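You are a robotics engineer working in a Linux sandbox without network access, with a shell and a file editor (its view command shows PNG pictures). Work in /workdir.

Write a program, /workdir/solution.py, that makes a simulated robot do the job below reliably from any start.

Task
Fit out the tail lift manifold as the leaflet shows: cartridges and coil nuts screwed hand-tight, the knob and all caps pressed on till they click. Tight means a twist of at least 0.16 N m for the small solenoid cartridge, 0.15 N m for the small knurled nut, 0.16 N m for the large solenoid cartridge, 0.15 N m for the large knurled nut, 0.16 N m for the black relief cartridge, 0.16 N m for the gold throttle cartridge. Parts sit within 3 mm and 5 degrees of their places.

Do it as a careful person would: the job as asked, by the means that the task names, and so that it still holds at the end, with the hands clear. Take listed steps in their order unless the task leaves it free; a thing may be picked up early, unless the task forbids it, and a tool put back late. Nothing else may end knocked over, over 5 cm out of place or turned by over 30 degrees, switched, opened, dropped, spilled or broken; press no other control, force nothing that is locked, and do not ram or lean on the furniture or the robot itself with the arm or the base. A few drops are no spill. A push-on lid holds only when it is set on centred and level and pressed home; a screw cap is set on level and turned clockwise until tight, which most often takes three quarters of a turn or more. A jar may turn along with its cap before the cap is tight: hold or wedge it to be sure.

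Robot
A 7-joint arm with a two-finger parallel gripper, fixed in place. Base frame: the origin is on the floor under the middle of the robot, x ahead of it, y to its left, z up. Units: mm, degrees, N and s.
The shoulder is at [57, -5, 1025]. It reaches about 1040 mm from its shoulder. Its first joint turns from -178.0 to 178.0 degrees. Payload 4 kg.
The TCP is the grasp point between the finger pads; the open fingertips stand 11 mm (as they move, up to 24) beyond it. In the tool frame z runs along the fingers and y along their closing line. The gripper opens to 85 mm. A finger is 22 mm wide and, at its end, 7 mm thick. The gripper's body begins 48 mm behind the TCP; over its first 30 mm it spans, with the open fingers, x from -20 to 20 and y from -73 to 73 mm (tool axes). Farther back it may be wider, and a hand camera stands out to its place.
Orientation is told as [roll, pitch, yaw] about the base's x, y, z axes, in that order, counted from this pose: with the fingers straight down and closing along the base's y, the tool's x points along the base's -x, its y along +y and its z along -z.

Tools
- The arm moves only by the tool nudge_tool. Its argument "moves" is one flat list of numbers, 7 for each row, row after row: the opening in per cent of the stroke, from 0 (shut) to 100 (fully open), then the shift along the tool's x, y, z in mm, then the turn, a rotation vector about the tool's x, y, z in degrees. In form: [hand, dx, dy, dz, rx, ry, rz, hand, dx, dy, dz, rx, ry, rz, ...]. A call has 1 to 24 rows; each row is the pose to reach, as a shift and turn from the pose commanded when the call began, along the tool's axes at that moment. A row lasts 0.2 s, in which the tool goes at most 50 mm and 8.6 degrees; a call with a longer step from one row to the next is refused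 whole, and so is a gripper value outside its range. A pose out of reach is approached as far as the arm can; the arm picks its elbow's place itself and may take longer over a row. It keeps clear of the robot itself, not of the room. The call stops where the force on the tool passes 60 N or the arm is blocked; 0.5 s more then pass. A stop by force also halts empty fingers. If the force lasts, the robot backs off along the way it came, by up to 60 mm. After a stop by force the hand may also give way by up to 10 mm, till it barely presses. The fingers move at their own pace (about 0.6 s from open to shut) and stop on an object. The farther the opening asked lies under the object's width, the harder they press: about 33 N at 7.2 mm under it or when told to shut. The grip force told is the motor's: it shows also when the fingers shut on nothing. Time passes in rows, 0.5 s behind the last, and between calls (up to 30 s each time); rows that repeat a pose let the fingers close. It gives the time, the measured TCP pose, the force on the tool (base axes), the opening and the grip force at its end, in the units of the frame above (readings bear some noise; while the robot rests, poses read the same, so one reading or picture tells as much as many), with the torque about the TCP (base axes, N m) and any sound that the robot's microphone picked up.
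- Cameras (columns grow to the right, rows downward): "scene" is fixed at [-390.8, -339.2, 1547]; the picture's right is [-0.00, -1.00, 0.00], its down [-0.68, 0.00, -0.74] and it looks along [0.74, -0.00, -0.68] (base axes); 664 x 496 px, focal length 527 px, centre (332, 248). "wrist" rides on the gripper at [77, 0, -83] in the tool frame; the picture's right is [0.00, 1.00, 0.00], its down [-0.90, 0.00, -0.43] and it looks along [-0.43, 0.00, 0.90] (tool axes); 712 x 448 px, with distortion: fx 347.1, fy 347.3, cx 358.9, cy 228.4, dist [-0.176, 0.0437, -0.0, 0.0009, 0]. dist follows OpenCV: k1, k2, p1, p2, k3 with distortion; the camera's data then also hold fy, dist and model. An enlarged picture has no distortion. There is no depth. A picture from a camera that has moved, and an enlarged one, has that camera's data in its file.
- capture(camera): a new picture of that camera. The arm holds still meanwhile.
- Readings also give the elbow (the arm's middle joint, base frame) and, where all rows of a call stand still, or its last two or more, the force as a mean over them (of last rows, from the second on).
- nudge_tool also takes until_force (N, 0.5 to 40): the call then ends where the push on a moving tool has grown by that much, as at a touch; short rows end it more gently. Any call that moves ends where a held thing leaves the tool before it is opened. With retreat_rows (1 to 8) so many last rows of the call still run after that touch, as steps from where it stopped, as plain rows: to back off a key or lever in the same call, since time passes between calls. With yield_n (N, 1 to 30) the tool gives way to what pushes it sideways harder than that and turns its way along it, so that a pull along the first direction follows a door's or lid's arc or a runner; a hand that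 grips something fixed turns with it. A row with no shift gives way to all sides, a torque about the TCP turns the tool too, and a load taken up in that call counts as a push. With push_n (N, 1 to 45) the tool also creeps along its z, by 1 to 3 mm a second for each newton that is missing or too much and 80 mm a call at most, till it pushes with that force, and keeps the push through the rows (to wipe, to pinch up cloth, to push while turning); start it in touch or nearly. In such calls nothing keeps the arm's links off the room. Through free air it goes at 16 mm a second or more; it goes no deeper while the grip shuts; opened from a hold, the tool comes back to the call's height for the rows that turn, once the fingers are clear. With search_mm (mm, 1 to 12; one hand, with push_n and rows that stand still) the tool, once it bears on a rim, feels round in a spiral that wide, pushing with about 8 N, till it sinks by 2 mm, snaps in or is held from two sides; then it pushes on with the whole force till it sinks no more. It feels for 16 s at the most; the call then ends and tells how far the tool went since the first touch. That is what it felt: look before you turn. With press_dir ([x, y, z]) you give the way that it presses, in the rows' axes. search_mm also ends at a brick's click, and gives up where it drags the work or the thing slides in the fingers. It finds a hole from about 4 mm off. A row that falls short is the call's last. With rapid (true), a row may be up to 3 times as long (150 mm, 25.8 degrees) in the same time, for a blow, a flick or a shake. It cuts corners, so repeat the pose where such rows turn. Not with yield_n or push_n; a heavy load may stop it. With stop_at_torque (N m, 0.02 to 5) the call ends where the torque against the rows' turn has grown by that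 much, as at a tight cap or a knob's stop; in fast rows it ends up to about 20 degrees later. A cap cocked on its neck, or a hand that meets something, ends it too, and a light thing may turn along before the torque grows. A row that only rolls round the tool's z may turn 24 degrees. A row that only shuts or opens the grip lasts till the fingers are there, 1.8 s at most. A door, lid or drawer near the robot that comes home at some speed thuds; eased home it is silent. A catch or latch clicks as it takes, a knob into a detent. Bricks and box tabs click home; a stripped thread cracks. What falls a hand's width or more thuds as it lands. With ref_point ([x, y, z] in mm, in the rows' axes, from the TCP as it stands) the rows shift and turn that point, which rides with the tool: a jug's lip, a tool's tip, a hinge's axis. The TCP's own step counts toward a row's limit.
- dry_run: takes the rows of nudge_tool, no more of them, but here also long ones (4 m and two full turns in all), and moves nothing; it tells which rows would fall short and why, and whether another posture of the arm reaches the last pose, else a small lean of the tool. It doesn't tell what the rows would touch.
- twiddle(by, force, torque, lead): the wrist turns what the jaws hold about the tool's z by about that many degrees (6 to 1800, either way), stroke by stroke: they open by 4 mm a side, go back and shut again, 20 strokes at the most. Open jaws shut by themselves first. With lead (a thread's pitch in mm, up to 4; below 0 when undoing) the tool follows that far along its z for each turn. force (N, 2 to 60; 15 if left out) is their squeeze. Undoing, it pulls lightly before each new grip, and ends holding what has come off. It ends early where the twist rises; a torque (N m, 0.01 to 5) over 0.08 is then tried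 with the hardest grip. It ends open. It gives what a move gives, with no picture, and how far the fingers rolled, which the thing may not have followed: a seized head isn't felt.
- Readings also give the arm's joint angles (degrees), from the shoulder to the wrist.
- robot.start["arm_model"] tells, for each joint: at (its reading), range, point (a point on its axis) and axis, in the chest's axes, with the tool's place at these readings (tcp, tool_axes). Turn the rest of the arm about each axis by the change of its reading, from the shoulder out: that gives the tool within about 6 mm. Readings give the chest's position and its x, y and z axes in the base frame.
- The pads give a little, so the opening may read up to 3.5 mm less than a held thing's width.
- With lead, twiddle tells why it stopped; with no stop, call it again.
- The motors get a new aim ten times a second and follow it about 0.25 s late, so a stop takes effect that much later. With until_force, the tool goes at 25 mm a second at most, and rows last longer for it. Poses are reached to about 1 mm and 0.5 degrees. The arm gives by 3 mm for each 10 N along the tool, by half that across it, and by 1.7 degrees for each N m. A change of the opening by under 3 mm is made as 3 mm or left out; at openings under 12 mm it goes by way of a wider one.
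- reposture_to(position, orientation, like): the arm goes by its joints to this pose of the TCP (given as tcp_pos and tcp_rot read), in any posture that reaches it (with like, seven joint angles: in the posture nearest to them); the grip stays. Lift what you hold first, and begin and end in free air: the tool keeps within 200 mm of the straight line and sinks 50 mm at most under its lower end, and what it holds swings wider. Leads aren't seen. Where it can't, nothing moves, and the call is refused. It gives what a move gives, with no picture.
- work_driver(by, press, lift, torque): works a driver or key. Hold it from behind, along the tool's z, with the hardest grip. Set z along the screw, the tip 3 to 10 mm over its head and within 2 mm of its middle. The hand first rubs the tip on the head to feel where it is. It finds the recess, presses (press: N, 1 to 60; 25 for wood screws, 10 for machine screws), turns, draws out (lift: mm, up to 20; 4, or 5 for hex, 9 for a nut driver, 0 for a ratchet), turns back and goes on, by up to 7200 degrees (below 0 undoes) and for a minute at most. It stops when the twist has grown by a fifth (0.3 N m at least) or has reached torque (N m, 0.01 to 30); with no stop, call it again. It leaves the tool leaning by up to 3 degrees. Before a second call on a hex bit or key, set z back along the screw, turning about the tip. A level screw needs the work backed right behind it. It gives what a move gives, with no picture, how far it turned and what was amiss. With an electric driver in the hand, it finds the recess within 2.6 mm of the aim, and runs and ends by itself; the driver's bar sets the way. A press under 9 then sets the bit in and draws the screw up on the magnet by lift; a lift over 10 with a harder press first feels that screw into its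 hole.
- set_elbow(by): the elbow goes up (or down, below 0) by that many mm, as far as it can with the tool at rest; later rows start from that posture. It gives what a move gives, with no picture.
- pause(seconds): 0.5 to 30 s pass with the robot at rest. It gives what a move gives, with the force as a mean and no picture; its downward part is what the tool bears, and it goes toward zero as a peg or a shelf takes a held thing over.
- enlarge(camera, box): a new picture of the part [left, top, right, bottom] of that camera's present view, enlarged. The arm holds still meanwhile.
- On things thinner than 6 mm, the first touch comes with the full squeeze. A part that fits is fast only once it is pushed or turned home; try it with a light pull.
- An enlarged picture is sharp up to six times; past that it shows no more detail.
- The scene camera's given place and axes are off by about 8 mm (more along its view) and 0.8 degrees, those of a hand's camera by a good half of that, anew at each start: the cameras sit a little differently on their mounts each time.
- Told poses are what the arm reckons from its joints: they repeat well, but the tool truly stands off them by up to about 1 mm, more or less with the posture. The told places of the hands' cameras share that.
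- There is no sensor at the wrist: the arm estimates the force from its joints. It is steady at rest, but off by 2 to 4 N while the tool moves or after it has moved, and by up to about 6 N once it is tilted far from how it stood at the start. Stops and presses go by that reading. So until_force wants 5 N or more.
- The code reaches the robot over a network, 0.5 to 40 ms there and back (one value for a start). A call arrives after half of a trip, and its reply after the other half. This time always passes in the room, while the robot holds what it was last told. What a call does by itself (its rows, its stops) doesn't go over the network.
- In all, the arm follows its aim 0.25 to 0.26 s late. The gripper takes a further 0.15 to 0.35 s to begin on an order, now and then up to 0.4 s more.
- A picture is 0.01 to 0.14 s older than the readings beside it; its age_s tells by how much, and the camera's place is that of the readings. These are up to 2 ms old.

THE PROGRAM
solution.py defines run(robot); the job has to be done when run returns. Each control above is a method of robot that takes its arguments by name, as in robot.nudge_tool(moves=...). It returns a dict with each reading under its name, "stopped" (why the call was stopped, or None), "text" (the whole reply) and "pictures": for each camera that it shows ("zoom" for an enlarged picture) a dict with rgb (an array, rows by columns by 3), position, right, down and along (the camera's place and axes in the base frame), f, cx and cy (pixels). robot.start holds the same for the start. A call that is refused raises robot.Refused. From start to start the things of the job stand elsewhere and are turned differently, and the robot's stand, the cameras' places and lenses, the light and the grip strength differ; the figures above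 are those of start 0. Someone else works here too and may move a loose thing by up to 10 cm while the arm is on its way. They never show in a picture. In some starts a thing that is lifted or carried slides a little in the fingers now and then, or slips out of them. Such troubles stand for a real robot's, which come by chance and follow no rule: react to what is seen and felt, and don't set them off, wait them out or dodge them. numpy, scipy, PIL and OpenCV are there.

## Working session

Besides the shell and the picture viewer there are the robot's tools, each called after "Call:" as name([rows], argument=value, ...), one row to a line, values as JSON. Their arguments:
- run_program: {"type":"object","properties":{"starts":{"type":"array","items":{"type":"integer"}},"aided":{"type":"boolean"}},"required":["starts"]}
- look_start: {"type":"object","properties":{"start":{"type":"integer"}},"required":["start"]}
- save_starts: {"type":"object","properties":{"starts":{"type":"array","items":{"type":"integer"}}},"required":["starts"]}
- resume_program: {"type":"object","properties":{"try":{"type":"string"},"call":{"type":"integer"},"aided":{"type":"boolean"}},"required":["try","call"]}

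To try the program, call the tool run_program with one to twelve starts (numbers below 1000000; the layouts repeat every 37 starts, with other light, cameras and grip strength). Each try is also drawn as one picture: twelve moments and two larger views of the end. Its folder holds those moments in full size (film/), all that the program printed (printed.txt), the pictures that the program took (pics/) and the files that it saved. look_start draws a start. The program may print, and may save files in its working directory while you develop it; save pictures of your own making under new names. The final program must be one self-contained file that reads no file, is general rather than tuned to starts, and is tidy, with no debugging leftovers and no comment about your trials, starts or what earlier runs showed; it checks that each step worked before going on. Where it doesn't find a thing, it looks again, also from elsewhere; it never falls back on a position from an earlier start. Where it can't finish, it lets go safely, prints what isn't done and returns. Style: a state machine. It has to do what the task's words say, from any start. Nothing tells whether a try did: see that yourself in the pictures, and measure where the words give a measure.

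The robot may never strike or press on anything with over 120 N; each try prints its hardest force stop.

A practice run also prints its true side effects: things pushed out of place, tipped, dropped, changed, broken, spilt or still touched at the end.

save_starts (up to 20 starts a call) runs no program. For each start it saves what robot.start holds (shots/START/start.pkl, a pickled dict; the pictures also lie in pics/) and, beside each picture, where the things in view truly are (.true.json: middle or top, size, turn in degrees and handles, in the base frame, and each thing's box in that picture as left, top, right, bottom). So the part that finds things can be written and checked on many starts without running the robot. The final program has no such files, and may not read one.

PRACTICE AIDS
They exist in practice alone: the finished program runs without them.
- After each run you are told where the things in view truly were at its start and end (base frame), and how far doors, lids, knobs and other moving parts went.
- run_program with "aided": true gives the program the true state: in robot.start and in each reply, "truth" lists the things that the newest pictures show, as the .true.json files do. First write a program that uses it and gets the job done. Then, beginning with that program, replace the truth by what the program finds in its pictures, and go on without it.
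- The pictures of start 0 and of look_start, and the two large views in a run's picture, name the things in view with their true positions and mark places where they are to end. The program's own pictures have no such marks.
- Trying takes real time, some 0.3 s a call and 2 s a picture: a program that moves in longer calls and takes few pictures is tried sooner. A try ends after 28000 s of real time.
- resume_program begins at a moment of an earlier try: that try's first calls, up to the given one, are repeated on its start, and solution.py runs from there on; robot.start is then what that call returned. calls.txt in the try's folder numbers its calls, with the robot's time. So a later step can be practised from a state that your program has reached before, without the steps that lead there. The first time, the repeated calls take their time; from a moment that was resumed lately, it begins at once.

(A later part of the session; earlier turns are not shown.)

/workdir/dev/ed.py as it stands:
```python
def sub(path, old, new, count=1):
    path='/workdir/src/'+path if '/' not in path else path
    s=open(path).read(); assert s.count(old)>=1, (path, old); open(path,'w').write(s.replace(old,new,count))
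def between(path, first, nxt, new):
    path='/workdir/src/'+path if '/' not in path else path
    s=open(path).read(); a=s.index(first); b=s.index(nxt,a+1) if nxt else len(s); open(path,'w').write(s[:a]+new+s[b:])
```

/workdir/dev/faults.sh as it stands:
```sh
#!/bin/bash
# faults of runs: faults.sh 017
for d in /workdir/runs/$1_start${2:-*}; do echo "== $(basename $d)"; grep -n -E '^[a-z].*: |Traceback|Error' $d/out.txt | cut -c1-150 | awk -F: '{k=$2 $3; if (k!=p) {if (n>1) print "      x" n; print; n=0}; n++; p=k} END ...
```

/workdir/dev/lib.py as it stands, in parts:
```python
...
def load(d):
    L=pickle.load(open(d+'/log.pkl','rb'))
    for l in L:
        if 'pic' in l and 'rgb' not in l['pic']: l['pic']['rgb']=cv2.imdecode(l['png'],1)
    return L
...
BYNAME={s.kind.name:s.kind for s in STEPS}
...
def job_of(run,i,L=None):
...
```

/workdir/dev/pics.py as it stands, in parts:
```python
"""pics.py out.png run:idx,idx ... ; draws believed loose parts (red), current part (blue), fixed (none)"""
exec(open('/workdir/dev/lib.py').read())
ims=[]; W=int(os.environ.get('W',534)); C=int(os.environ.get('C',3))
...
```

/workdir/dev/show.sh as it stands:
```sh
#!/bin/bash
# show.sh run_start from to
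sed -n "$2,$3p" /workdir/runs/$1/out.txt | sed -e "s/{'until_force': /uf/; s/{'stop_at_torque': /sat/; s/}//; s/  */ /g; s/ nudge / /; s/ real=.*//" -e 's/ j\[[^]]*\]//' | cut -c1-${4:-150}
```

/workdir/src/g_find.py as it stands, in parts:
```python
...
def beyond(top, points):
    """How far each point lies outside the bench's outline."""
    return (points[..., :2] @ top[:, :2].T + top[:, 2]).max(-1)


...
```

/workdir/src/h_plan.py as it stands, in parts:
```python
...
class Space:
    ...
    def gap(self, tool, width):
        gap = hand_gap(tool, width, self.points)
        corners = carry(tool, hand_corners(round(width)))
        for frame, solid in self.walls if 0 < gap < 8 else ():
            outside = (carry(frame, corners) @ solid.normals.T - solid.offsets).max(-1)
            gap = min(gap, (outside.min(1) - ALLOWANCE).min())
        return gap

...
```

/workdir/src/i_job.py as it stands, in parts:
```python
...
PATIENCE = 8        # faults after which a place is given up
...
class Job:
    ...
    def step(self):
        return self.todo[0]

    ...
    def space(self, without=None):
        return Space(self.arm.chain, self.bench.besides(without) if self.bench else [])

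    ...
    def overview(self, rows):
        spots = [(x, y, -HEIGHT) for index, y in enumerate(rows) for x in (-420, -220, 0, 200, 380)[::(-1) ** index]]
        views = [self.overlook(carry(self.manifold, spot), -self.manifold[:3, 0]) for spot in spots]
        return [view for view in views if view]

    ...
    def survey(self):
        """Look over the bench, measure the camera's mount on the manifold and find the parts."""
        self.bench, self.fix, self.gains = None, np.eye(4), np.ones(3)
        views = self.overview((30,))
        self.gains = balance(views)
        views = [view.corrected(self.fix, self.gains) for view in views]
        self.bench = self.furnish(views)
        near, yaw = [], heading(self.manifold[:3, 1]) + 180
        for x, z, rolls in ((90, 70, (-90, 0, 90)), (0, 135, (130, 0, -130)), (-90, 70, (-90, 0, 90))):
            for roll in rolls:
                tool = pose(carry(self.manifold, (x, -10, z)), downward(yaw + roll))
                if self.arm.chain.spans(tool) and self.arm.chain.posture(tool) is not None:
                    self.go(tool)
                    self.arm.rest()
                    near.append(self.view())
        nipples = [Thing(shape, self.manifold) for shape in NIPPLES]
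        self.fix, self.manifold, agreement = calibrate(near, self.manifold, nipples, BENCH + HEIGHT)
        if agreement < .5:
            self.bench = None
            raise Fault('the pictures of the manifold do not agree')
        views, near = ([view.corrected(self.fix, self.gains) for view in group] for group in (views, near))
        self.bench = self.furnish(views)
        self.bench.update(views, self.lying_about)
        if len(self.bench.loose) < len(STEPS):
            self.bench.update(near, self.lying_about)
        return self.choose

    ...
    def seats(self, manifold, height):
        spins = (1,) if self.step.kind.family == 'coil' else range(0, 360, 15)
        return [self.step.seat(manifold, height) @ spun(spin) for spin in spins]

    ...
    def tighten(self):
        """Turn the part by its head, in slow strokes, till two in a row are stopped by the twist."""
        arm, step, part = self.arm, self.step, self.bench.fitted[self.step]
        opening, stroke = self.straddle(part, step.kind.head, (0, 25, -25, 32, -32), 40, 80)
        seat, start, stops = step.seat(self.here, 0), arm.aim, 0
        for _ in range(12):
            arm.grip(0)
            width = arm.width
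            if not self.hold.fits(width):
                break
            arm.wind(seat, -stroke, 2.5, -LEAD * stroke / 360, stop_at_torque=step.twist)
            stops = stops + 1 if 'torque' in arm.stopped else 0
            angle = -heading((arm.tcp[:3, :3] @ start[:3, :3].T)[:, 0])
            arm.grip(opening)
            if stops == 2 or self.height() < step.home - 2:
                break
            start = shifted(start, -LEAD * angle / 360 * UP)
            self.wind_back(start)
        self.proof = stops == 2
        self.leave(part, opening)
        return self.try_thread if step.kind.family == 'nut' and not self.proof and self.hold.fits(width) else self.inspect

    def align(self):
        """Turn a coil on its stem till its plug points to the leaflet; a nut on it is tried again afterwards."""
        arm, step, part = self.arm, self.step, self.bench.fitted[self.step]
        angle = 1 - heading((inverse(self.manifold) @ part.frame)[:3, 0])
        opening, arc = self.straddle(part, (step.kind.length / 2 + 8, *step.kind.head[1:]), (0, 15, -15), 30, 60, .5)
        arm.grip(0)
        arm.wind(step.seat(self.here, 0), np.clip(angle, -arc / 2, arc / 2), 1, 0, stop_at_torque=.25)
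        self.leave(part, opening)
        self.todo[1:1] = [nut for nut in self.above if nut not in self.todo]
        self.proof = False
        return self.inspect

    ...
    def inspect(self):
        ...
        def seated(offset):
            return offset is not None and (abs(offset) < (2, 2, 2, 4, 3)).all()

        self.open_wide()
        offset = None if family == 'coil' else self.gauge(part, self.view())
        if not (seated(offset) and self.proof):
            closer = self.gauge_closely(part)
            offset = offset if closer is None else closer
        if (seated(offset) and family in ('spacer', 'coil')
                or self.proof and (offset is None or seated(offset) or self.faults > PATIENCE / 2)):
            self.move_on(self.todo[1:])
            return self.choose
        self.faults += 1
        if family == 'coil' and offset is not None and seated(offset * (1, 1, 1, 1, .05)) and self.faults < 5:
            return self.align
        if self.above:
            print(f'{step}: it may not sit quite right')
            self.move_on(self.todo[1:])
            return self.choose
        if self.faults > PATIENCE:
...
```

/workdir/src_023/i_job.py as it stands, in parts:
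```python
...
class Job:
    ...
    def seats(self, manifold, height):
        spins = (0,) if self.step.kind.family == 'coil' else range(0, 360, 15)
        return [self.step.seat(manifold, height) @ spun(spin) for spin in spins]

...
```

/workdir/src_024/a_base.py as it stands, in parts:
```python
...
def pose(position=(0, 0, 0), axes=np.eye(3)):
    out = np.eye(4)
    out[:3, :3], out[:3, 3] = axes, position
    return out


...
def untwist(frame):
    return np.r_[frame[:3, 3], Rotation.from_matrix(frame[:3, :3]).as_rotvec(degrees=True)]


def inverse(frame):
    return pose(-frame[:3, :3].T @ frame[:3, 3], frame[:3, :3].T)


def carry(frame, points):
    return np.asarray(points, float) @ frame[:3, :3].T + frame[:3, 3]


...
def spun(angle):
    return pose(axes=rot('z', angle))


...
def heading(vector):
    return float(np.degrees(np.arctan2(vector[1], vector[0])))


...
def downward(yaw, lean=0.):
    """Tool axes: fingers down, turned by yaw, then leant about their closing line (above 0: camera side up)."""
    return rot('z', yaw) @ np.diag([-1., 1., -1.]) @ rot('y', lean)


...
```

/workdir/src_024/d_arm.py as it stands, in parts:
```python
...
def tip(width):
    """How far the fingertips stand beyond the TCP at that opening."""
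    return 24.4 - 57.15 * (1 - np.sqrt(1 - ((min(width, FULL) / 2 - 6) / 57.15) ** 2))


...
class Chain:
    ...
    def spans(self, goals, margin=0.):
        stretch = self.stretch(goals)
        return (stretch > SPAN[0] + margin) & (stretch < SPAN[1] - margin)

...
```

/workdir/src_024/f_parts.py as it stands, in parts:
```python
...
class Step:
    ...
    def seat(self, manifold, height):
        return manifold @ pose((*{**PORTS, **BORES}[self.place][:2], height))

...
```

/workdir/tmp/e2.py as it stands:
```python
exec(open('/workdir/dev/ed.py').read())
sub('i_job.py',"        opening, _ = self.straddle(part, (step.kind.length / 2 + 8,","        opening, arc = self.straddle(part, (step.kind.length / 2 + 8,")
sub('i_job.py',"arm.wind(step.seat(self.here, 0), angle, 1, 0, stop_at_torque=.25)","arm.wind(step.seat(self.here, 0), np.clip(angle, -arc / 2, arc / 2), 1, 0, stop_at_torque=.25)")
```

```bash
cd /workdir && dev/faults.sh 025
```

```text
== 025_start18
== 025_start19
1169:small knurled nut at SV1: the hand has no room to turn the part
      x5
== 025_start2
143:yellow port cap at B1: the yellow port cap is not between the fingers
342:blue port cap at T: the blue port cap has slipped out of the fingers
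420:gold throttle cartridge at FC: the gold throttle cartridge has slipped out of the fingers
503:gold throttle cartridge at FC: the part does not go on
== 025_start20
233:yellow port cap at A2: the yellow port cap has slipped out of the fingers
496:gold throttle cartridge at FC: the gold throttle cartridge is not to be found
      x3
== 025_start22
211:black port cap at M: the part is not to be made out in the fingers
247:black port cap at M: the black port cap was put down as it hung in the fingers
392:yellow port cap at B2: the part is not to be made out in the fingers
428:yellow port cap at B2: the yellow port cap was put down as it hung in the fingers
606:gold throttle cartridge at FC: the gold throttle cartridge has slipped out of the fingers
1462:green throttle knob at FC: the green throttle knob has slipped out of the fingers
== 025_start3
353:gold throttle cartridge at FC: the gold throttle cartridge has slipped out of the fingers
      x2
== 025_start30
647:large solenoid cartridge at SV2: the large solenoid cartridge was put down as it hung in the fingers
796:large coil spacer at SV2: the large coil spacer has slipped out of the fingers
1076:large valve coil at SV2: the large valve coil has slipped out of the fingers
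1171:small knurled nut at SV1: the hand has no room to turn the part
      x5
== 025_start31
== 025_start32
729:small coil spacer at SV1: the small coil spacer has slipped out of the fingers
1153:large knurled nut at SV2: the large knurled nut has slipped out of the fingers
1266:orange tamper cap at RV: the orange tamper cap has slipped out of the fingers
== 025_start33
64:red port cap at P: the red port cap is not between the fingers
251:black port cap at M: the part is not to be made out in the fingers
288:black port cap at M: the black port cap was put down as it hung in the fingers
753:large solenoid cartridge at SV2: the large solenoid cartridge is not what lies there
788:large solenoid cartridge at SV2: the large solenoid cartridge has slipped out of the fingers
      x2
935:small coil spacer at SV1: the small coil spacer has slipped out of the fingers
1423:orange tamper cap at RV: the orange tamper cap has slipped out of the fingers
      x2
== 025_start34
== 025_start6
```

```bash
cd /workdir && export OMP_NUM_THREADS=1 OPENBLAS_NUM_THREADS=1 && dev/show.sh 025_start19 1140 1185 170; grep -n 'found' runs/025_start20/out.txt | head -2 | cut -c1-400; dev/show.sh 025_start20 425 497 120 | grep -v pause
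```

```text
 c789 1622s n7 uf8 p[-413.42 -115.07 -35.6 ] w44.5 F[ 1.4 -1. 0.2] T0.0 
 pic 195
 fit settle/take [-0.29 0.56 -0.05 0. 0. 0. ] share 0.98
 c791 1623s n3 uf7 p[-414.42 -115.48 -38.4 ] w44.5 F[ 2. -0.6 0.7] T0.01 
 c792 1624s n1 p[-414.22 -115.38 -38.6 ] w27.7 F[ 2.1 -0.5 0.9] T0.0 
 c793 1625s n2 uf20 p[-414.22 -115.18 -30.1 ] w27.7 F[ 1.9 -1.4 -0.3] T-0.08 
 c794 1626s n2 p[-413.72 -114.58 -13.4 ] w27.7 F[3.1 1. 1.1] T-0.15 
CARRY_OVER small knurled nut at SV1 t=1626
 lane (32, 191) 0.3s
 c795 1632s n24 p[-105.54 25.11 119.1 ] w27.7 F[0.7 0.2 0.6] T-0.01 
 c796 1632s n1 p[-105.34 25.21 119.1 ] w27.7 F[0.8 0.2 0.6] T-0.01 
 c797 1634s pause n0 p[-105.44 25.11 119.1 ] w27.7 F[0.7 0.2 0.6] T-0.02 
 pic 196
 pic 197
 fit measure_hold/carry_over [-0.08 0.25 -0.33 -0.16 -0.35 -0.05] share 0.94
 fit measure_hold/carry_over [ 0.03 -0.02 -0.03 -0.14 -0.04 -0.04] share 0.94
 fit sighted/carry_over [-0.3 0.01 0.2 0.02 -0.01 -0.01] share 0.99
SET_ON small knurled nut at SV1 t=1634
 c800 1635s n3 p[-106.54 25.21 108.9 ] w27.7 F[ 0.9 -0.9 1.3] T0.01 
 c801 1636s n5 uf7 p[-105.44 25.21 99.9 ] w27.7 F[ 2.4 -1.1 0.4] T0.05 
 c802 1638s n1 p[-106.04 24.51 99.9 ] w38.4 F[ 0.7 -0.9 1.1] T-0.02 
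 c803 1639s n6 p[-105.34 24.61 131.3 ] w38.4 F[ 1.1 -1.2 1.2] T-0.16 
TRY_THREAD small knurled nut at SV1 t=1639
 c804 1641s n1 p[-105.44 24.71 131.2 ] w84.7 F[ 1. -1.2 1.3] T-0.15 
 pic 198
 fit sighted/gauge [-0.42 -0.07 0.15 0.02 -0.01 -0.01] share 0.98
 pic 199
 gauge [ 0.32 0.44 7.71 0.3 -0. ] proof False 
SCREW small knurled nut at SV1 t=1641
small knurled nut at SV1: the hand has no room to turn the part
RECOVER small knurled nut at SV1 t=1641
 c807 1642s n4 p[-105.74 24.81 161. ] w84.7 F[ 2.3 -1. 1.4] T-0.1 
CHOOSE small knurled nut at SV1 t=1642
INSPECT small knurled nut at SV1 t=1642
 c808 1643s n1 p[-105.74 24.91 160.8 ] w84.7 F[ 2.4 -1. 1.4] T-0.08 
 pic 200
 fit sighted/gauge [-0.16 -0.13 0.04 0.05 -0.02 -0.02] share 0.98
 pic 201
 gauge [ 0.34 0.35 7.49 0.46 -0. ] proof False 
 c811 1648s n20 p[-134.14 -42.33 125.6 ] w84.7 F[3.7 1.6 1.5] T-0.34 
 c812 1649s pause n0 p[-134.24 -42.33 125.8 ] w84.7 F[3.8 1.6 1.5] T-0.33 
 pic 202
 fit sighted/gauge [-1.21 0.16 0.6 0.06 0. 0.17] share 0.99
 pic 203
 gauge [-0.01 -0.01 7.51 0.91 0. ] proof False 
SCREW small knurled nut at SV1 t=1649
50:  fix [-2.06  2.09  7.46 -0.38 -0.07 -0.08] M [ 453.26 -268.85  808.     -0.     -0.   -135.01] found 18 []
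496:gold throttle cartridge at FC: the gold throttle cartridge is not to be found
 c280 435s n17 p[-419.52 -1.53 224.9 ] w85.1 F[-0.4 -0.6 1.8] T-0.24 
 pic 78
 c283 438s n8 p[-219.48 -2.96 224.2 ] w85.1 F[ 0.7 0.6 -0.1] T-0.23 
 pic 79
 c286 441s n8 p[ 0.5 -3.12 225. ] w85.1 F[1.2 2.1 0.4] T-0.35 
 pic 80
 c289 444s n8 p[200.47 -2.64 224.6 ] w85.1 F[0.7 0.6 1.4] T-0.21 
 pic 81
 c292 447s n7 p[380.93 -2.03 223.6 ] w85.1 F[0.5 0.9 3.1] T-0.16 
 pic 82
 c295 456s n20 p[-307.65 -24.98 84.5 ] w85.1 F[-0.7 0.5 0.8] T-0.25 
 pic 83
 c298 459s n7 p[-163.19 -29.25 84.5 ] w85.1 F[0.1 1.7 2.3] T-0.3 
 pic 84
 c301 463s n9 p[ -59.15 -100.43 84.6 ] w85.1 F[-0.4 0.8 -0.7] T-0.26 
 pic 85
 c304 465s set_e n0 {'by': 300 p[ -59.29 -100.43 84.5 ] w85.1 F[-0.1 0.5 -0.6] T-0.15 
 c305 467s n7 p[123. -89.92 83.9 ] w85.1 F[-1. 3.5 -0.7] T-0.41 
 pic 86
 c308 471s n10 p[198.78 -27.25 84.4 ] w85.1 F[0.4 1.5 0.2] T-0.32 
 pic 87
 c311 474s n8 p[90.78 57.36 84.3 ] w85.1 F[-1. 0.2 2.3] T-0.13 
 pic 88
 c314 477s n7 p[-79.42 58.66 84.1 ] w85.1 F[-1. 1.8 1.6] T-0.3 
 pic 89
 c317 512s n13 p[-419.76 -153.13 224.4 ] w85.1 F[-0.9 0.7 1.7] T-0.23 
 pic 90
 c320 514s set_e n0 {'by': 300 p[-419.76 -153.27 224.7 ] w85.1 F[-1.6 -0.6 0.9] T-0.22 
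 c321 517s n8 p[-220.29 -153.58 224. ] w85.1 F[1.4 0.3 3. ] T-0.22 
 pic 91
 c324 520s n8 p[ 0.68 -152.88 223.9 ] w85.1 F[0.6 1.2 1.4] T-0.22 
 pic 92
 c327 523s n8 p[ 200.65 -153.54 224.3 ] w85.1 F[1.5 3.6 0.8] T-0.42 
 pic 93
 c330 527s set_e n0 {'by': 300 p[ 200.44 -153.33 224.4 ] w85.1 F[-1.5 1.6 1.6] T-0.28 
 c331 529s n7 p[ 380.82 -153.78 224.2 ] w85.1 F[ 0.5 2.8 -0.1] T-0.33 
 pic 94
 c334 531s set_e n0 {'by': 300 p[ 380.4 -153.64 224.3 ] w85.1 F[ 0.5 2.9 -0.1] T-0.33 
 c335 534s n10 p[380.03 166.97 224.3 ] w84.7 F[-0.9 0.1 0.5] T-0.08 
 pic 95
 c338 536s n7 p[199.86 167.77 224.8 ] w85.1 F[-1.6 -0.7 0.2] T-0.18 
 pic 96
 c341 540s n8 p[ 0.32 167.86 224.4 ] w85.1 F[-2.5 0.3 0. ] T-0.14 
 pic 97
 c344 542s set_e n0 {'by': 300 p[ 0.67 167.93 224.6 ] w85.1 F[-0.1 0. 1.8] T-0.3 
 c345 545s n8 p[-219.87 166.39 224.4 ] w85.1 F[-2.2 0. 1.7] T-0.16 
 pic 98
 c348 548s n7 p[-398.77 139.19 219.1 ] w84.7 F[-1.9 0.3 1.7] T-0.1 
 pic 99
gold throttle cartridge at FC: the gold throttle cartridge is not to be found
RECOVER gold throttle cartridge at FC t=549
```

```bash
cd /workdir && export OMP_NUM_THREADS=1 OPENBLAS_NUM_THREADS=1 && RAW=1 T=1 W=712 C=2 python dev/pics.py tmp/a.png 025_start20:78,79,90,91; python - <<'E'
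import pickle,numpy as np
L=pickle.load(open('/workdir/runs/025_start20/log.pkl','rb')); M=L[90]['M']
print((np.linalg.inv(M)@[326,-49,752,1]))
for i in (90,91):
    print([(t['name'],t['centre'],t['tilt'],t.get('box')) for t in L[i]['truth'] if 'gold' in t['name']])
E
cat > tmp/t14.py <<'E'
exec(open('/workdir/dev/lib.py').read())
for run,i in (('025_start19',199),):
    J=job_of(run,i); step=J.step; part=J.bench.fitted[step]; space=J.space(without=part)
    low,high,least,sided=step.kind.head; width=least; seat=step.seat(J.manifold,step.home); opening,reach=width+9,min(high-low-3,24)
    tool=pose((0,0,high-reach),downward(0,0))@pose((0,0,-tip(width)))
    print([(s,round(space.gap(seat@spun(s)@tool,opening),1),bool(space.chain.spans(seat@spun(s)@tool,15))) for s in range(0,360,20)])
    print([(str(s),untwist(inverse(s.seat(J.manifold,s.home))@t.frame)) for s,t in J.bench.fitted.items() if s.kind.family in('coil','nut')])
E
python tmp/t14.py
```

```text
78 blue port cap belief [ 339.26 -533.19  748.94] []
79 blue port cap belief [ 339.26 -533.19  748.94] []
90 blue port cap belief [ 339.26 -533.19  748.94] []
91 blue port cap belief [ 339.26 -533.19  748.94] []
[ -65.40918602 -245.46102296  -56.00249215    1.        ]
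[('gold throttle cartridge', [326.0, -49.0, 752.0], 75, None)]
[('gold throttle cartridge', [326.0, -49.0, 752.0], 75, None)]
[(0, np.float64(1.8), True), (20, np.float64(1.7), True), (40, np.float64(1.7), True), (60, np.float64(1.6), True), (80, np.float64(1.8), True), (100, np.float64(1.7), True), (120, np.float64(1.8), True), (140, np.float64(1.8), True), (160, np.float64(1.9), True), (180, np.float64(1.8), True), (200, np.float64(1.7), True), (220, np.float64(1.7), True), (240, np.float64(1.6), True), (260, np.float64(1.8), True), (280, np.float64(1.7), True), (300, np.float64(1.8), True), (320, np.float64(1.8), True), (340, np.float64(1.9), True)]
[('small valve coil at SV1', array([ 0.43,  0.33,  2.35, -1.06,  0.61,  3.1 ])), ('large valve coil at SV2', array([ 0.31, -0.04,  1.4 , -0.14,  0.01,  0.72])), ('small knurled nut at SV1', array([-0.  ,  0.  ,  7.79, -0.  ,  0.  , 60.  ]))]
```

View /workdir/tmp/a.png

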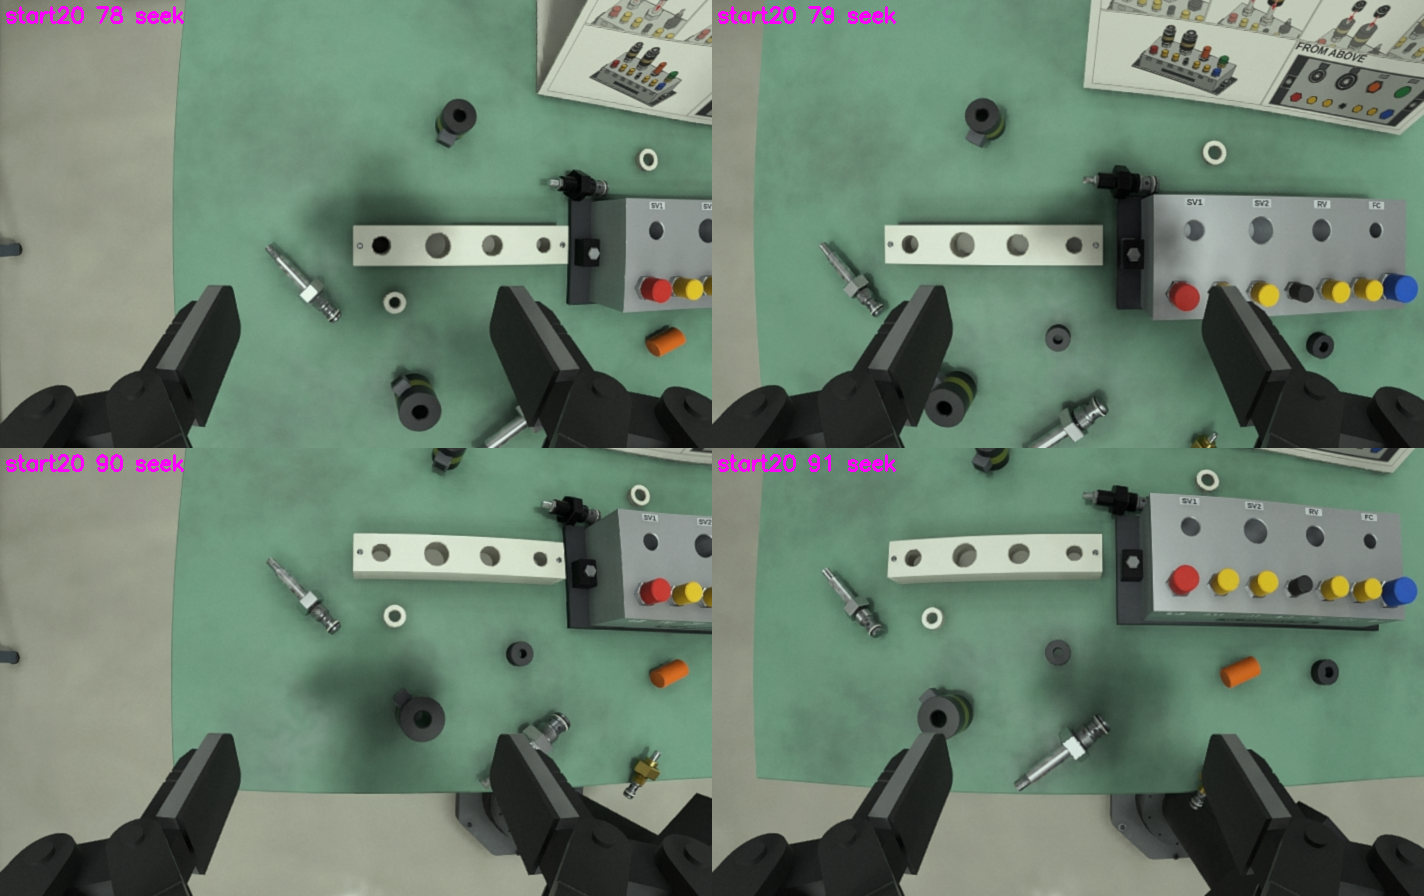

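```bash
cd /workdir && export OMP_NUM_THREADS=1 OPENBLAS_NUM_THREADS=1 && grep -h -B12 -E 'gauge .*\[\(' runs/025_start*/out.txt | grep -E 'gauge .*\[\(' | cut -c1-100 | sed 's/  */ /g' | paste - - ; grep -h -c -E '^ALIGN|^TAKE_OFF' runs/025_start*/out.txt | xargs; cat > tmp/t15.py <<'E'
exec(open('/workdir/dev/lib.py').read())
P=[]
for run in sorted(glob.glob('/workdir/runs/02[015]_start*')):
    L=pickle.load(open(run+'/log.pkl','rb')); l=[l for l in L if l['top'] is not None and l['tag']!='survey'][0]; M=l['M']
    T={(t['name'],tuple(t['centre'])) for x in L[:14] for t in x['truth'] or [] if t['name'] in BYNAME}
    p=carry(inverse(M),[c for _,c in T]); P.append(p)
    g=np.array(list(product(range(-700,700,5),range(-450,500,5),(0,)))); ins=g[beyond(l['top'],carry(M,g))<0]
    print(run[-11:],len(T),p.min(0)[:2].round(),p.max(0)[:2].round(),'top',ins.min(0)[:2],ins.max(0)[:2],'worst',beyond(l['top'],np.array([c for _,c in T],float)).max().round(),'robot',carry(inverse(M),(0,0,0))[:2].round())
E
python tmp/t15.py
```

```text
 gauge [-0.09 -0.2 2.28 1.36 1.4 ] proof True [(1, 0)]	 gauge [ 0.22 -0.06 2.33 1.48 1.92] proof True [(1, 0)]
 gauge [ 0.26 -0.18 1.7 0.89 2.29] proof True [(2, 0)]	 gauge [0.21 0.04 1.39 0.45 1.48] proof True [(1, 0)]
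 gauge [ 0.27 -0.07 1.05 0.34 0.98] proof True [(0, 0)]	 gauge [0.12 0.07 0.93 0.22 2.77] proof True [(2, 0)]
 gauge [ 0.11 -0.14 2.27 0.92 1.37] proof True [(1, 0)]	 gauge [0.37 0.12 2.67 1.29 2.09] proof True [(2, 0)]
 gauge [ 0.25 -0.02 2.19 0.92 1.59] proof True [(1, 0)]	 gauge [ 0.16 -0.25 2.42 1.14 0.36] proof True [(0, 0)]
 gauge [ 0.18 -0.11 2.64 1.29 2.27] proof True [(2, 0)]	 gauge [0.43 0.33 2.35 1.22 3.1 ] proof True [(3, 0)]
 gauge [ 0.31 -0.04 1.4 0.14 0.72] proof True [(0, 0)]	 gauge [ 0.27 -0.04 1.14 0.08 0.55] proof True [(0, 0)]
 gauge [0.04 0.35 1.72 0.77 0.98] proof True [(1, 0)]	 gauge [ 0.21 -0.27 1.59 0.54 0.65] proof True [(1, 0)]
 gauge [0.01 0.36 1.24 0.48 1.38] proof True [(1, 0)]	 gauge [ 0.18 -0.2 1.04 0.08 0.95] proof True [(1, 0)]
 gauge [ 0.25 -0.11 1.93 0.78 1.16] proof True [(1, 0)]	 gauge [-0.09 0.01 0.91 0.24 0.66] proof True [(0, 0)]
 gauge [0.33 0.04 1.26 0.17 0.78] proof True [(0, 0)]	 gauge [-0.1 0.1 0.77 0.12 0.65] proof True [(0, 0)]
 gauge [-0.04 -0.13 1.79 0.53 1.39] proof True [(1, 0)]	 gauge [-0.11 -0.01 0.97 0.16 1.09] proof True [(1, 0)]
 gauge [0.05 0.07 1.39 0.05 1.86] proof True [(2, 0)]	 gauge [0.02 0.01 0.8 0.1 3.3 ] proof True [(3, 0)]
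 gauge [0.04 0.05 0.8 0.03 1.2 ] proof False [(1, 0)]	 gauge [-0.01 -0.07 1.41 0.56 1.27] proof True [(1, 0)]
 gauge [0.32 0.15 1.47 0.52 1.5 ] proof True [(1, 0)]	 gauge [ 0.08 -0.05 0.74 0.11 2.96] proof True [(3, 0)]
 gauge [0.65 0.03 0.18 0.3 1.55] proof True [(1, 0)]	 gauge [0.06 0.15 1.53 1.05 3.56] proof True [(3, 0)]
 gauge [0.2 0.08 2.09 1.18 0.91] proof False [(1, 0)]	 gauge [ 0.17 -0.29 1.73 0.92 3.16] proof True [(3, 0)]
 gauge [-0.12 -0.15 2.09 1.14 0.29] proof False [(0, 0)]	 gauge [ 0.37 -0.22 2.09 1.03 1.84] proof True [(2, 0)]
 gauge [ 0.03 -0.01 2.15 0.99 2.75] proof True [(2, 0)]	 gauge [ 0.16 -0.28 1.01 0.35 0.46] proof True [(0, 0)]
 gauge [ 0.21 -0.22 0.71 0.17 2.43] proof True [(2, 0)]	 gauge [0.21 0.13 1.19 0.32 0.39] proof True [(0, 0)]
 gauge [0.14 0.1 0.64 0.83 0.99] proof True [(1, 0)]	 gauge [0.08 0.01 0.89 0.42 0.13] proof True [(0, 0)]
 gauge [0.25 0.17 0.52 0.74 1.1 ] proof True [(1, 0)]	 gauge [-0.11 0.09 1.39 0.18 0.84] proof True [(0, 0)]
 gauge [ 0.51 0.03 0.07 0.69 -0.95] proof True [(-1, 0)]	 gauge [-0.11 0.13 1.2 0.07 1.47] proof True [(1, 0)]
 gauge [ 0.36 -0.02 1.09 0.32 -0.96] proof True [(-1, 0)]	 gauge [ 0.25 -0.19 2.01 0.82 1.28] proof True [(1, 0)]
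 gauge [-0.1 0.24 2.27 0.99 2.88] proof True [(2, 0)]	 gauge [ 0.31 -0.13 1.85 0.78 2.38] proof True [(2, 0)]
 gauge [ 0. -0.1 1.24 0.31 0.73] proof True [(1, 0)]	 gauge [ 0.44 -0.02 1.38 0.25 2.55] proof True [(2, 0)]
 gauge [0.08 0.03 0.87 0.09 1.32] proof True [(1, 0)]	 gauge [ 0.33 -0.14 2.23 1.18 2.75] proof True [(2, 0)]
 gauge [ 0.38 -0.23 2.15 1.11 2.51] proof True [(2, 0)]	 gauge [ 0.57 -0.2 1.74 0.88 2.65] proof True [(2, 0)]
 gauge [-0.01 0.46 1.21 0.61 1.33] proof True [(1, 0)]	 gauge [ 0.45 -0.21 1.15 0.62 3.76] proof True [(3, 0)]
 gauge [0.54 0. 0.92 0.04 1.65] proof False [(1, 0)]	 gauge [0.26 0.84 1.16 0.09 1.44] proof True [(1, 0)]
 gauge [-0.01 -0.22 2.15 1.15 1.12] proof True [(1, 0)]	 gauge [ 0.02 -0.3 1.84 1.12 2.13] proof True [(2, 0)]
 gauge [-0.13 0.52 1.18 0.72 1.83] proof True [(1, 0)]	 gauge [ 0.26 -0.11 0.68 0.02 2.62] proof True [(2, 0)]
 gauge [0.09 0.64 0.56 0.12 2.37] proof True [(2, 0)]	
2 5 0 0 1 0 5 0 1 2 3 1
/020_start0 16 [-530. -216.] [311. 149.] top [-640 -245] [640 335] worst -30.0 robot [  80. -559.]
/020_start1 16 [-444. -198.] [459. 150.] top [-640 -245] [640 340] worst -48.0 robot [  80. -610.]
020_start10 17 [-513. -211.] [375. 135.] top [-640 -245] [640 335] worst -35.0 robot [ -20. -511.]
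020_start21 16 [-445. -204.] [345. 142.] top [-640 -245] [640 350] worst -42.0 robot [  79. -609.]
/020_start3 16 [-480. -196.] [297. 112.] top [-635 -245] [640 340] worst -50.0 robot [  30. -610.]
/020_start4 16 [-520. -217.] [361. 177.] top [-635 -250] [640 340] worst -34.0 robot [ -20. -559.]
/020_start5 16 [-475. -187.] [379. 210.] top [-640 -245] [640 340] worst -58.0 robot [ -70. -610.]
/020_start8 16 [-396. -238.] [502. 196.] top [-640 -245] [640 330] worst -6.0 robot [  30. -559.]
/021_start1 16 [-444. -198.] [459. 150.] top [-640 -245] [640 340] worst -48.0 robot [  80. -610.]
021_start11 16 [-434. -222.] [301. 127.] top [-640 -240] [640 340] worst -18.0 robot [  80. -560.]
021_start12 16 [-494. -227.] [364. 113.] top [-640 -240] [640 340] worst -13.0 robot [ -69. -510.]
021_start13 16 [-524. -185.] [262.  73.] top [-640 -245] [640 335] worst -60.0 robot [  30. -560.]
021_start14 16 [-488. -230.] [318. 112.] top [-635 -245] [640 350] worst -12.0 robot [ -69. -559.]
021_start15 16 [-471. -209.] [339. 136.] top [-635 -250] [640 335] worst -40.0 robot [  30. -609.]
021_start16 16 [-521. -187.] [388. 212.] top [-635 -245] [640 335] worst -59.0 robot [  29. -509.]
021_start17 16 [-388. -209.] [318. 184.] top [-640 -245] [640 340] worst -37.0 robot [  80. -559.]
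/021_start4 16 [-520. -217.] [361. 177.] top [-635 -250] [640 345] worst -34.0 robot [ -20. -559.]
/021_start5 16 [-475. -187.] [379. 210.] top [-640 -245] [640 340] worst -59.0 robot [ -70. -610.]
/021_start7 16 [-439. -186.] [437. 165.] top [-635 -250] [640 340] worst -65.0 robot [ -20. -511.]
/021_start9 16 [-464. -247.] [443. 132.] top [-640 -245] [640 335] worst 1.0 robot [  30. -512.]
025_start18 16 [-452. -205.] [484. 228.] top [-640 -250] [640 335] worst -38.0 robot [  80. -510.]
025_start19 16 [-503. -237.] [418. 159.] top [-640 -245] [640 350] worst -9.0 robot [  80. -611.]
/025_start2 16 [-540. -204.] [329. 126.] top [-640 -245] [640 340] worst -42.0 robot [  30. -561.]
025_start20 16 [-486. -245.] [404. 146.] top [-640 -235] [640 335] worst 5.0 robot [ 131. -511.]
025_start22 16 [-530. -198.] [376.  94.] top [-635 -245] [640 340] worst -48.0 robot [ -71. -510.]
/025_start3 16 [-480. -196.] [297. 112.] top [-640 -250] [640 335] worst -50.0 robot [  31. -610.]
025_start30 17 [-490. -212.] [440. 105.] top [-640 -245] [640 355] worst -5.0 robot [  81. -560.]
025_start31 16 [-503. -243.] [411. 104.] top [-640 -245] [640 380] worst -3.0 robot [ 230. -560.]
025_start32 16 [-397. -202.] [380. 148.] top [-640 -245] [640 335] worst -44.0 robot [ -19. -560.]
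025_start33 17 [-544. -177.] [349. 189.] top [-640 -245] [640 340] worst -69.0 robot [  79. -559.]
025_start34 16 [-540. -190.] [366. 193.] top [-640 -245] [640 350] worst -56.0 robot [ 130. -610.]
/025_start6 16 [-511. -228.] [408. 153.] top [-640 -250] [640 340] worst -21.0 robot [ -20. -510.]
```

```bash
cd /workdir && export OMP_NUM_THREADS=1 OPENBLAS_NUM_THREADS=1 && python - <<'E'
exec(open('dev/ed.py').read())
sub('i_job.py',"        views = self.overview((30,))\n        self.gains","        views = self.overview((-130, 40))\n        self.gains")
sub('i_job.py',"spins = (1,) if","spins = (0,) if")
sub('i_job.py',"angle = 1 - heading(","angle = -heading(")
sub('i_job.py',"(abs(offset) < (2, 2, 2, 4, 3)).all()","(abs(offset) < (2, 2, 4.5 if family == 'coil' else 2, 4, 3.5)).all()")
sub('i_job.py','''self.faults > PATIENCE / 2)):
            self.move_on''','''self.faults > PATIENCE / 2)):
            part.frame = step.seat(self.manifold, step.home) @ spun(heading((inverse(self.manifold) @ part.frame)[:3, 0]))
            self.move_on''')
E
dev/show.sh 025_start22 175 250 150; dev/show.sh 025_start2 122 150 150
```

```text
TAKE black port cap at M t=199
 c123 202s n1 p[ 16.43 -157.43 25.6 ] w33.2 F[ 0.1 0.3 -1.2] T-0.03 
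 c124 203s n4 p[ 16.29 -157.43 -4.9 ] w33.2 F[ 1.2 0.2 -0.8] T-0.04 
 c125 205s n7 uf8 p[ 15.58 -158. -37.9 ] w33.2 F[ 0.2 0.4 -0.1] T0.03 
 pic 38
 fit settle/take [-0.17 0.04 -0.05 0. 0. 0. ] share 1.00
 c127 206s n3 uf7 p[ 15.73 -157.43 -40.2 ] w33.2 F[0. 0.9 0.2] T0.19 
 c128 207s n1 p[ 15.8 -157.36 -40.1 ] w17.3 F[0.1 0.8 0.2] T0.19 
 c129 208s n2 uf20 p[ 15.87 -157.57 -32.3 ] w17.3 F[ 0.4 0.2 -1.5] T-0.04 
 c130 209s n2 p[ 16.15 -157.57 -15.4 ] w17.3 F[-0.2 0.7 -2.3] T0.04 
CARRY_OVER black port cap at M t=209
 lane (16, 140) 0.2s
 c131 212s n12 p[ -0.09 -33.28 64.7 ] w14.4 F[ 0.5 -0.6 -0.1] T0.16 
 c132 213s pause n0 p[ -0.09 -33.42 64.4 ] w14.4 F[ 0.4 -0.6 -0.2] T0.15 
 pic 39
 pic 40
 fit measure_hold/carry_over [-0.52 -0.37 -0.42 0.01 0.04 -0. ] share 0.40
 fit measure_hold/carry_over [-0.03 0.15 -0.09 -0. 0.05 -0. ] share 0.32
 fit measure_hold/carry_over [ 0.81 -0.14 -4.53 0. 2.62 -0. ] share 0.48
 fit measure_hold/carry_over [-0.04 0.04 -0.07 0. 0.05 -0. ] share 0.45
 fit measure_hold/carry_over [ 1.75 -0.3 -6.19 0.01 6.98 -0. ] share 0.53
 fit measure_hold/carry_over [ 0.03 -0.03 0.14 0. -0.01 -0. ] share 0.42
 fit measure_hold/carry_over [ 0.55 -0.32 -4.75 0.01 2.19 -0. ] share 0.52
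 fit measure_hold/carry_over [ 0.08 -0.19 -0.04 0. 0.07 -0.01] share 0.45
 fit measure_hold/carry_over [ 2.12 -0.18 -5.9 0.01 6.42 -0. ] share 0.44
 fit measure_hold/carry_over [-0.03 0.16 -0.02 -0. 0.02 0. ] share 0.39
 fit measure_hold/carry_over [ 0.87 -0.46 -5.6 0. -0.27 -0. ] share 0.57
 fit measure_hold/carry_over [ 0.01 -0.14 -0.04 0. 0.09 -0.01] share 0.56
 fit measure_hold/carry_over [-0.05 -0.03 -2.9 -0. 4.53 -0. ] share 0.11
 fit measure_hold/carry_over [-0.36 -0.12 -0.29 -0.01 0.05 0. ] share 0.19
 fit measure_hold/carry_over [ 1.4 -0.48 -6.62 -0. -4.42 -0. ] share 0.59
 fit measure_hold/carry_over [ 0. -0.16 -0.16 -0. -0.12 -0.01] share 0.53
 fit measure_hold/carry_over [-1.31 -0.02 -1.38 -0. 0.94 -0. ] share 0.16
 fit measure_hold/carry_over [-0.05 -0.01 -0.1 0. 0.14 0. ] share 0.17
 fit measure_hold/carry_over [ 0.21 -0.41 -3.69 -0.01 -5.92 0.01] share 0.48
 fit measure_hold/carry_over [ 0.01 0.01 -0.04 -0.01 -0.04 0. ] share 0.51
black port cap at M: the part is not to be made out in the fingers
RECOVER black port cap at M t=213
UNLOAD black port cap at M t=213
CARRY_OVER black port cap at M t=213
 lane (30, 140) 0.2s
 c135 219s n22 p[259.65 -59.4 -7.3 ] w14.4 F[ 0.5 -0.1 -0.7] T0.09 
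 c136 220s pause n0 p[259.65 -59.4 -7.1 ] w14.4 F[ 0.6 -0.2 -0.8] T0.08 
 pic 41
 pic 42
 fit measure_hold/carry_over [-0.4 -0.19 -0.41 0.01 0.06 -0. ] share 0.31
 fit measure_hold/carry_over [ 0.02 -0.02 -0.02 0.01 0.03 -0. ] share 0.26
 fit measure_hold/carry_over [-0.32 -0.48 -3.61 0.01 1.99 -0. ] share 0.41
 fit measure_hold/carry_over [-0.05 -0.36 0.03 0.01 0.02 0. ] share 0.38
 fit measure_hold/carry_over [-6.13 -0.1 0.81 0. -4.38 -0. ] share 0.13
 fit measure_hold/carry_over [ 0.03 0.04 0.03 0. 0. -0. ] share 0.12
 fit measure_hold/carry_over [-0.81 -0.32 -3.51 0.01 1.82 -0. ] share 0.45
 fit measure_hold/carry_over [-0.12 -0.26 0.08 0. 0.07 -0. ] share 0.44
 fit measure_hold/carry_over [-2.63 -0.05 -1.21 0. -1.11 0. ] share 0.26
 fit measure_hold/carry_over [ 0.17 0.02 0.15 0. -0.01 -0. ] share 0.23
 fit measure_hold/carry_over [-0.1 -0.12 -4.84 0. 0.44 -0. ] share 0.54
 fit measure_hold/carry_over [-0.15 -0.16 0.08 -0. 0.19 -0. ] share 0.46
 fit measure_hold/carry_over [-3.05 -0.12 -1.31 -0. -2.44 0. ] share 0.31
 fit measure_hold/carry_over [ 0.02 0.04 0.18 0. -0.3 -0. ] share 0.26
 fit measure_hold/carry_over [ 0.92 -0.05 -6.61 -0. -3.36 -0. ] share 0.53
 fit measure_hold/carry_over [-0.08 -0. 0.05 -0. 0.21 -0. ] share 0.46
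 fit measure_hold/carry_over [-2.32 -0.07 -2.49 -0. 1.39 -0. ] share 0.28
 fit measure_hold/carry_over [ 0.09 0.08 0.06 0.01 0.02 -0. ] share 0.27
 fit measure_hold/carry_over [-0.41 -0.09 -2.8 0. -2.03 -0. ] share 0.44
 fit measure_hold/carry_over [-0.06 -0.02 -0.03 0. 0.15 -0. ] share 0.41
 fit measure_hold/carry_over [-2.58 -0.19 -2.81 0. -3.05 0. ] share 0.26
 fit measure_hold/carry_over [ 0.04 0.04 -0.01 0. -0.09 -0. ] share 0.22
PUT_ASIDE black port cap at M t=220
 c139 222s n7 uf7 p[259.87 -59.33 -34.6 ] w14.4 F[-0.1 1.6 -0.3] T-0.01 
 c140 226s n15 uf6 p[259.94 -59.26 -45.1 ] w14.4 F[-0.4 -0.7 -0.4] T0.14 STOP 13: touch 
 c141 227s n1 p[259.58 -59.05 -44.4 ] w26.8 F[0.3 0.6 1.5] T0.1 
 c142 228s n6 p[259.44 -58.91 21.1 ] w26.8 F[-0.4 0.3 -1.4] T-0.02 
black port cap at M: the black port cap was put down as it hung in the fingers
RECOVER black port cap at M t=228
 c143 230s n4 p[259.37 -59.4 50.9 ] w26.8 F[-1.6 -0.4 -1.1] T-0.17 
CHOOSE black port cap at M t=230
 c92 165s n6 p[-79.78 -35.9 64.1 ] w31.2 F[-0.7 0.5 -1.4] T-0.03 
INSPECT yellow port cap at A1 t=165
 c93 167s n1 p[-79.78 -35.9 64.1 ] w85.2 F[-0.7 0.5 -1.4] T-0.03 
 pic 27
 fit sighted/gauge [-0.15 -0.02 0.06 -0. 0.01 0.03] share 0.85
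 pic 28
 gauge [-0.37 0.87 1.15 0.09 -0. ] proof True 
CHOOSE yellow port cap at B1 t=167
 plan yellow port cap at [ 116.94 -127.86 -59.67] tilt 0 tooltilt 0 phi 0 tip [0. 0. 3.37] w 21 open 37 cost 6.1 aside False
APPROACH yellow port cap at B1 t=167
 c96 170s n12 p[ 116.87 -127.95 26.1 ] w67.2 F[-0.4 -0.4 0.4] T0.07 
 c97 172s pause n0 p[ 116.87 -127.81 26.4 ] w67.2 F[-0.4 -0.4 0.4] T0.07 
 pic 29
 pic 30
 fit settle/approach [ 0.04 -0.15 0.4 0. 0. 0. ] share 1.00
TAKE yellow port cap at B1 t=172
 c100 174s n1 p[ 116.94 -127.88 26.3 ] w37.2 F[-0.4 -0.4 0.4] T0.06 
 c101 175s n4 p[ 116.8 -126.89 -4.1 ] w37.2 F[-0.1 0.3 1.5] T0.14 
 c102 177s n7 uf8 p[ 116.45 -127.39 -36.7 ] w37.2 F[-0.1 -0.4 0.7] T0.11 
 pic 31
 fit settle/take [0. 0. 0. 0. 0. 0.] share 0.00
yellow port cap at B1: the yellow port cap is not between the fingers
RECOVER yellow port cap at B1 t=177
 c104 178s n6 p[ 117.37 -127.03 25.8 ] w37.2 F[-0.1 0.7 -1.4] T0.03 
CHOOSE yellow port cap at B1 t=178
SEEK yellow port cap at B1 t=178
 c105 180s n1 p[ 117.3 -127.25 25.3 ] w85.2 F[0.2 0.3 0.2] T0.09 
 c106 182s n7 p[ 171.3 -158.68 153.1 ] w85.2 F[ 0.5 1.1 -1.6] T-0.06 
 c107 183s pause n0 p[ 171.37 -158.61 152.9 ] w85.2 F[ 0.4 1.2 -1.6] T-0.06 
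```

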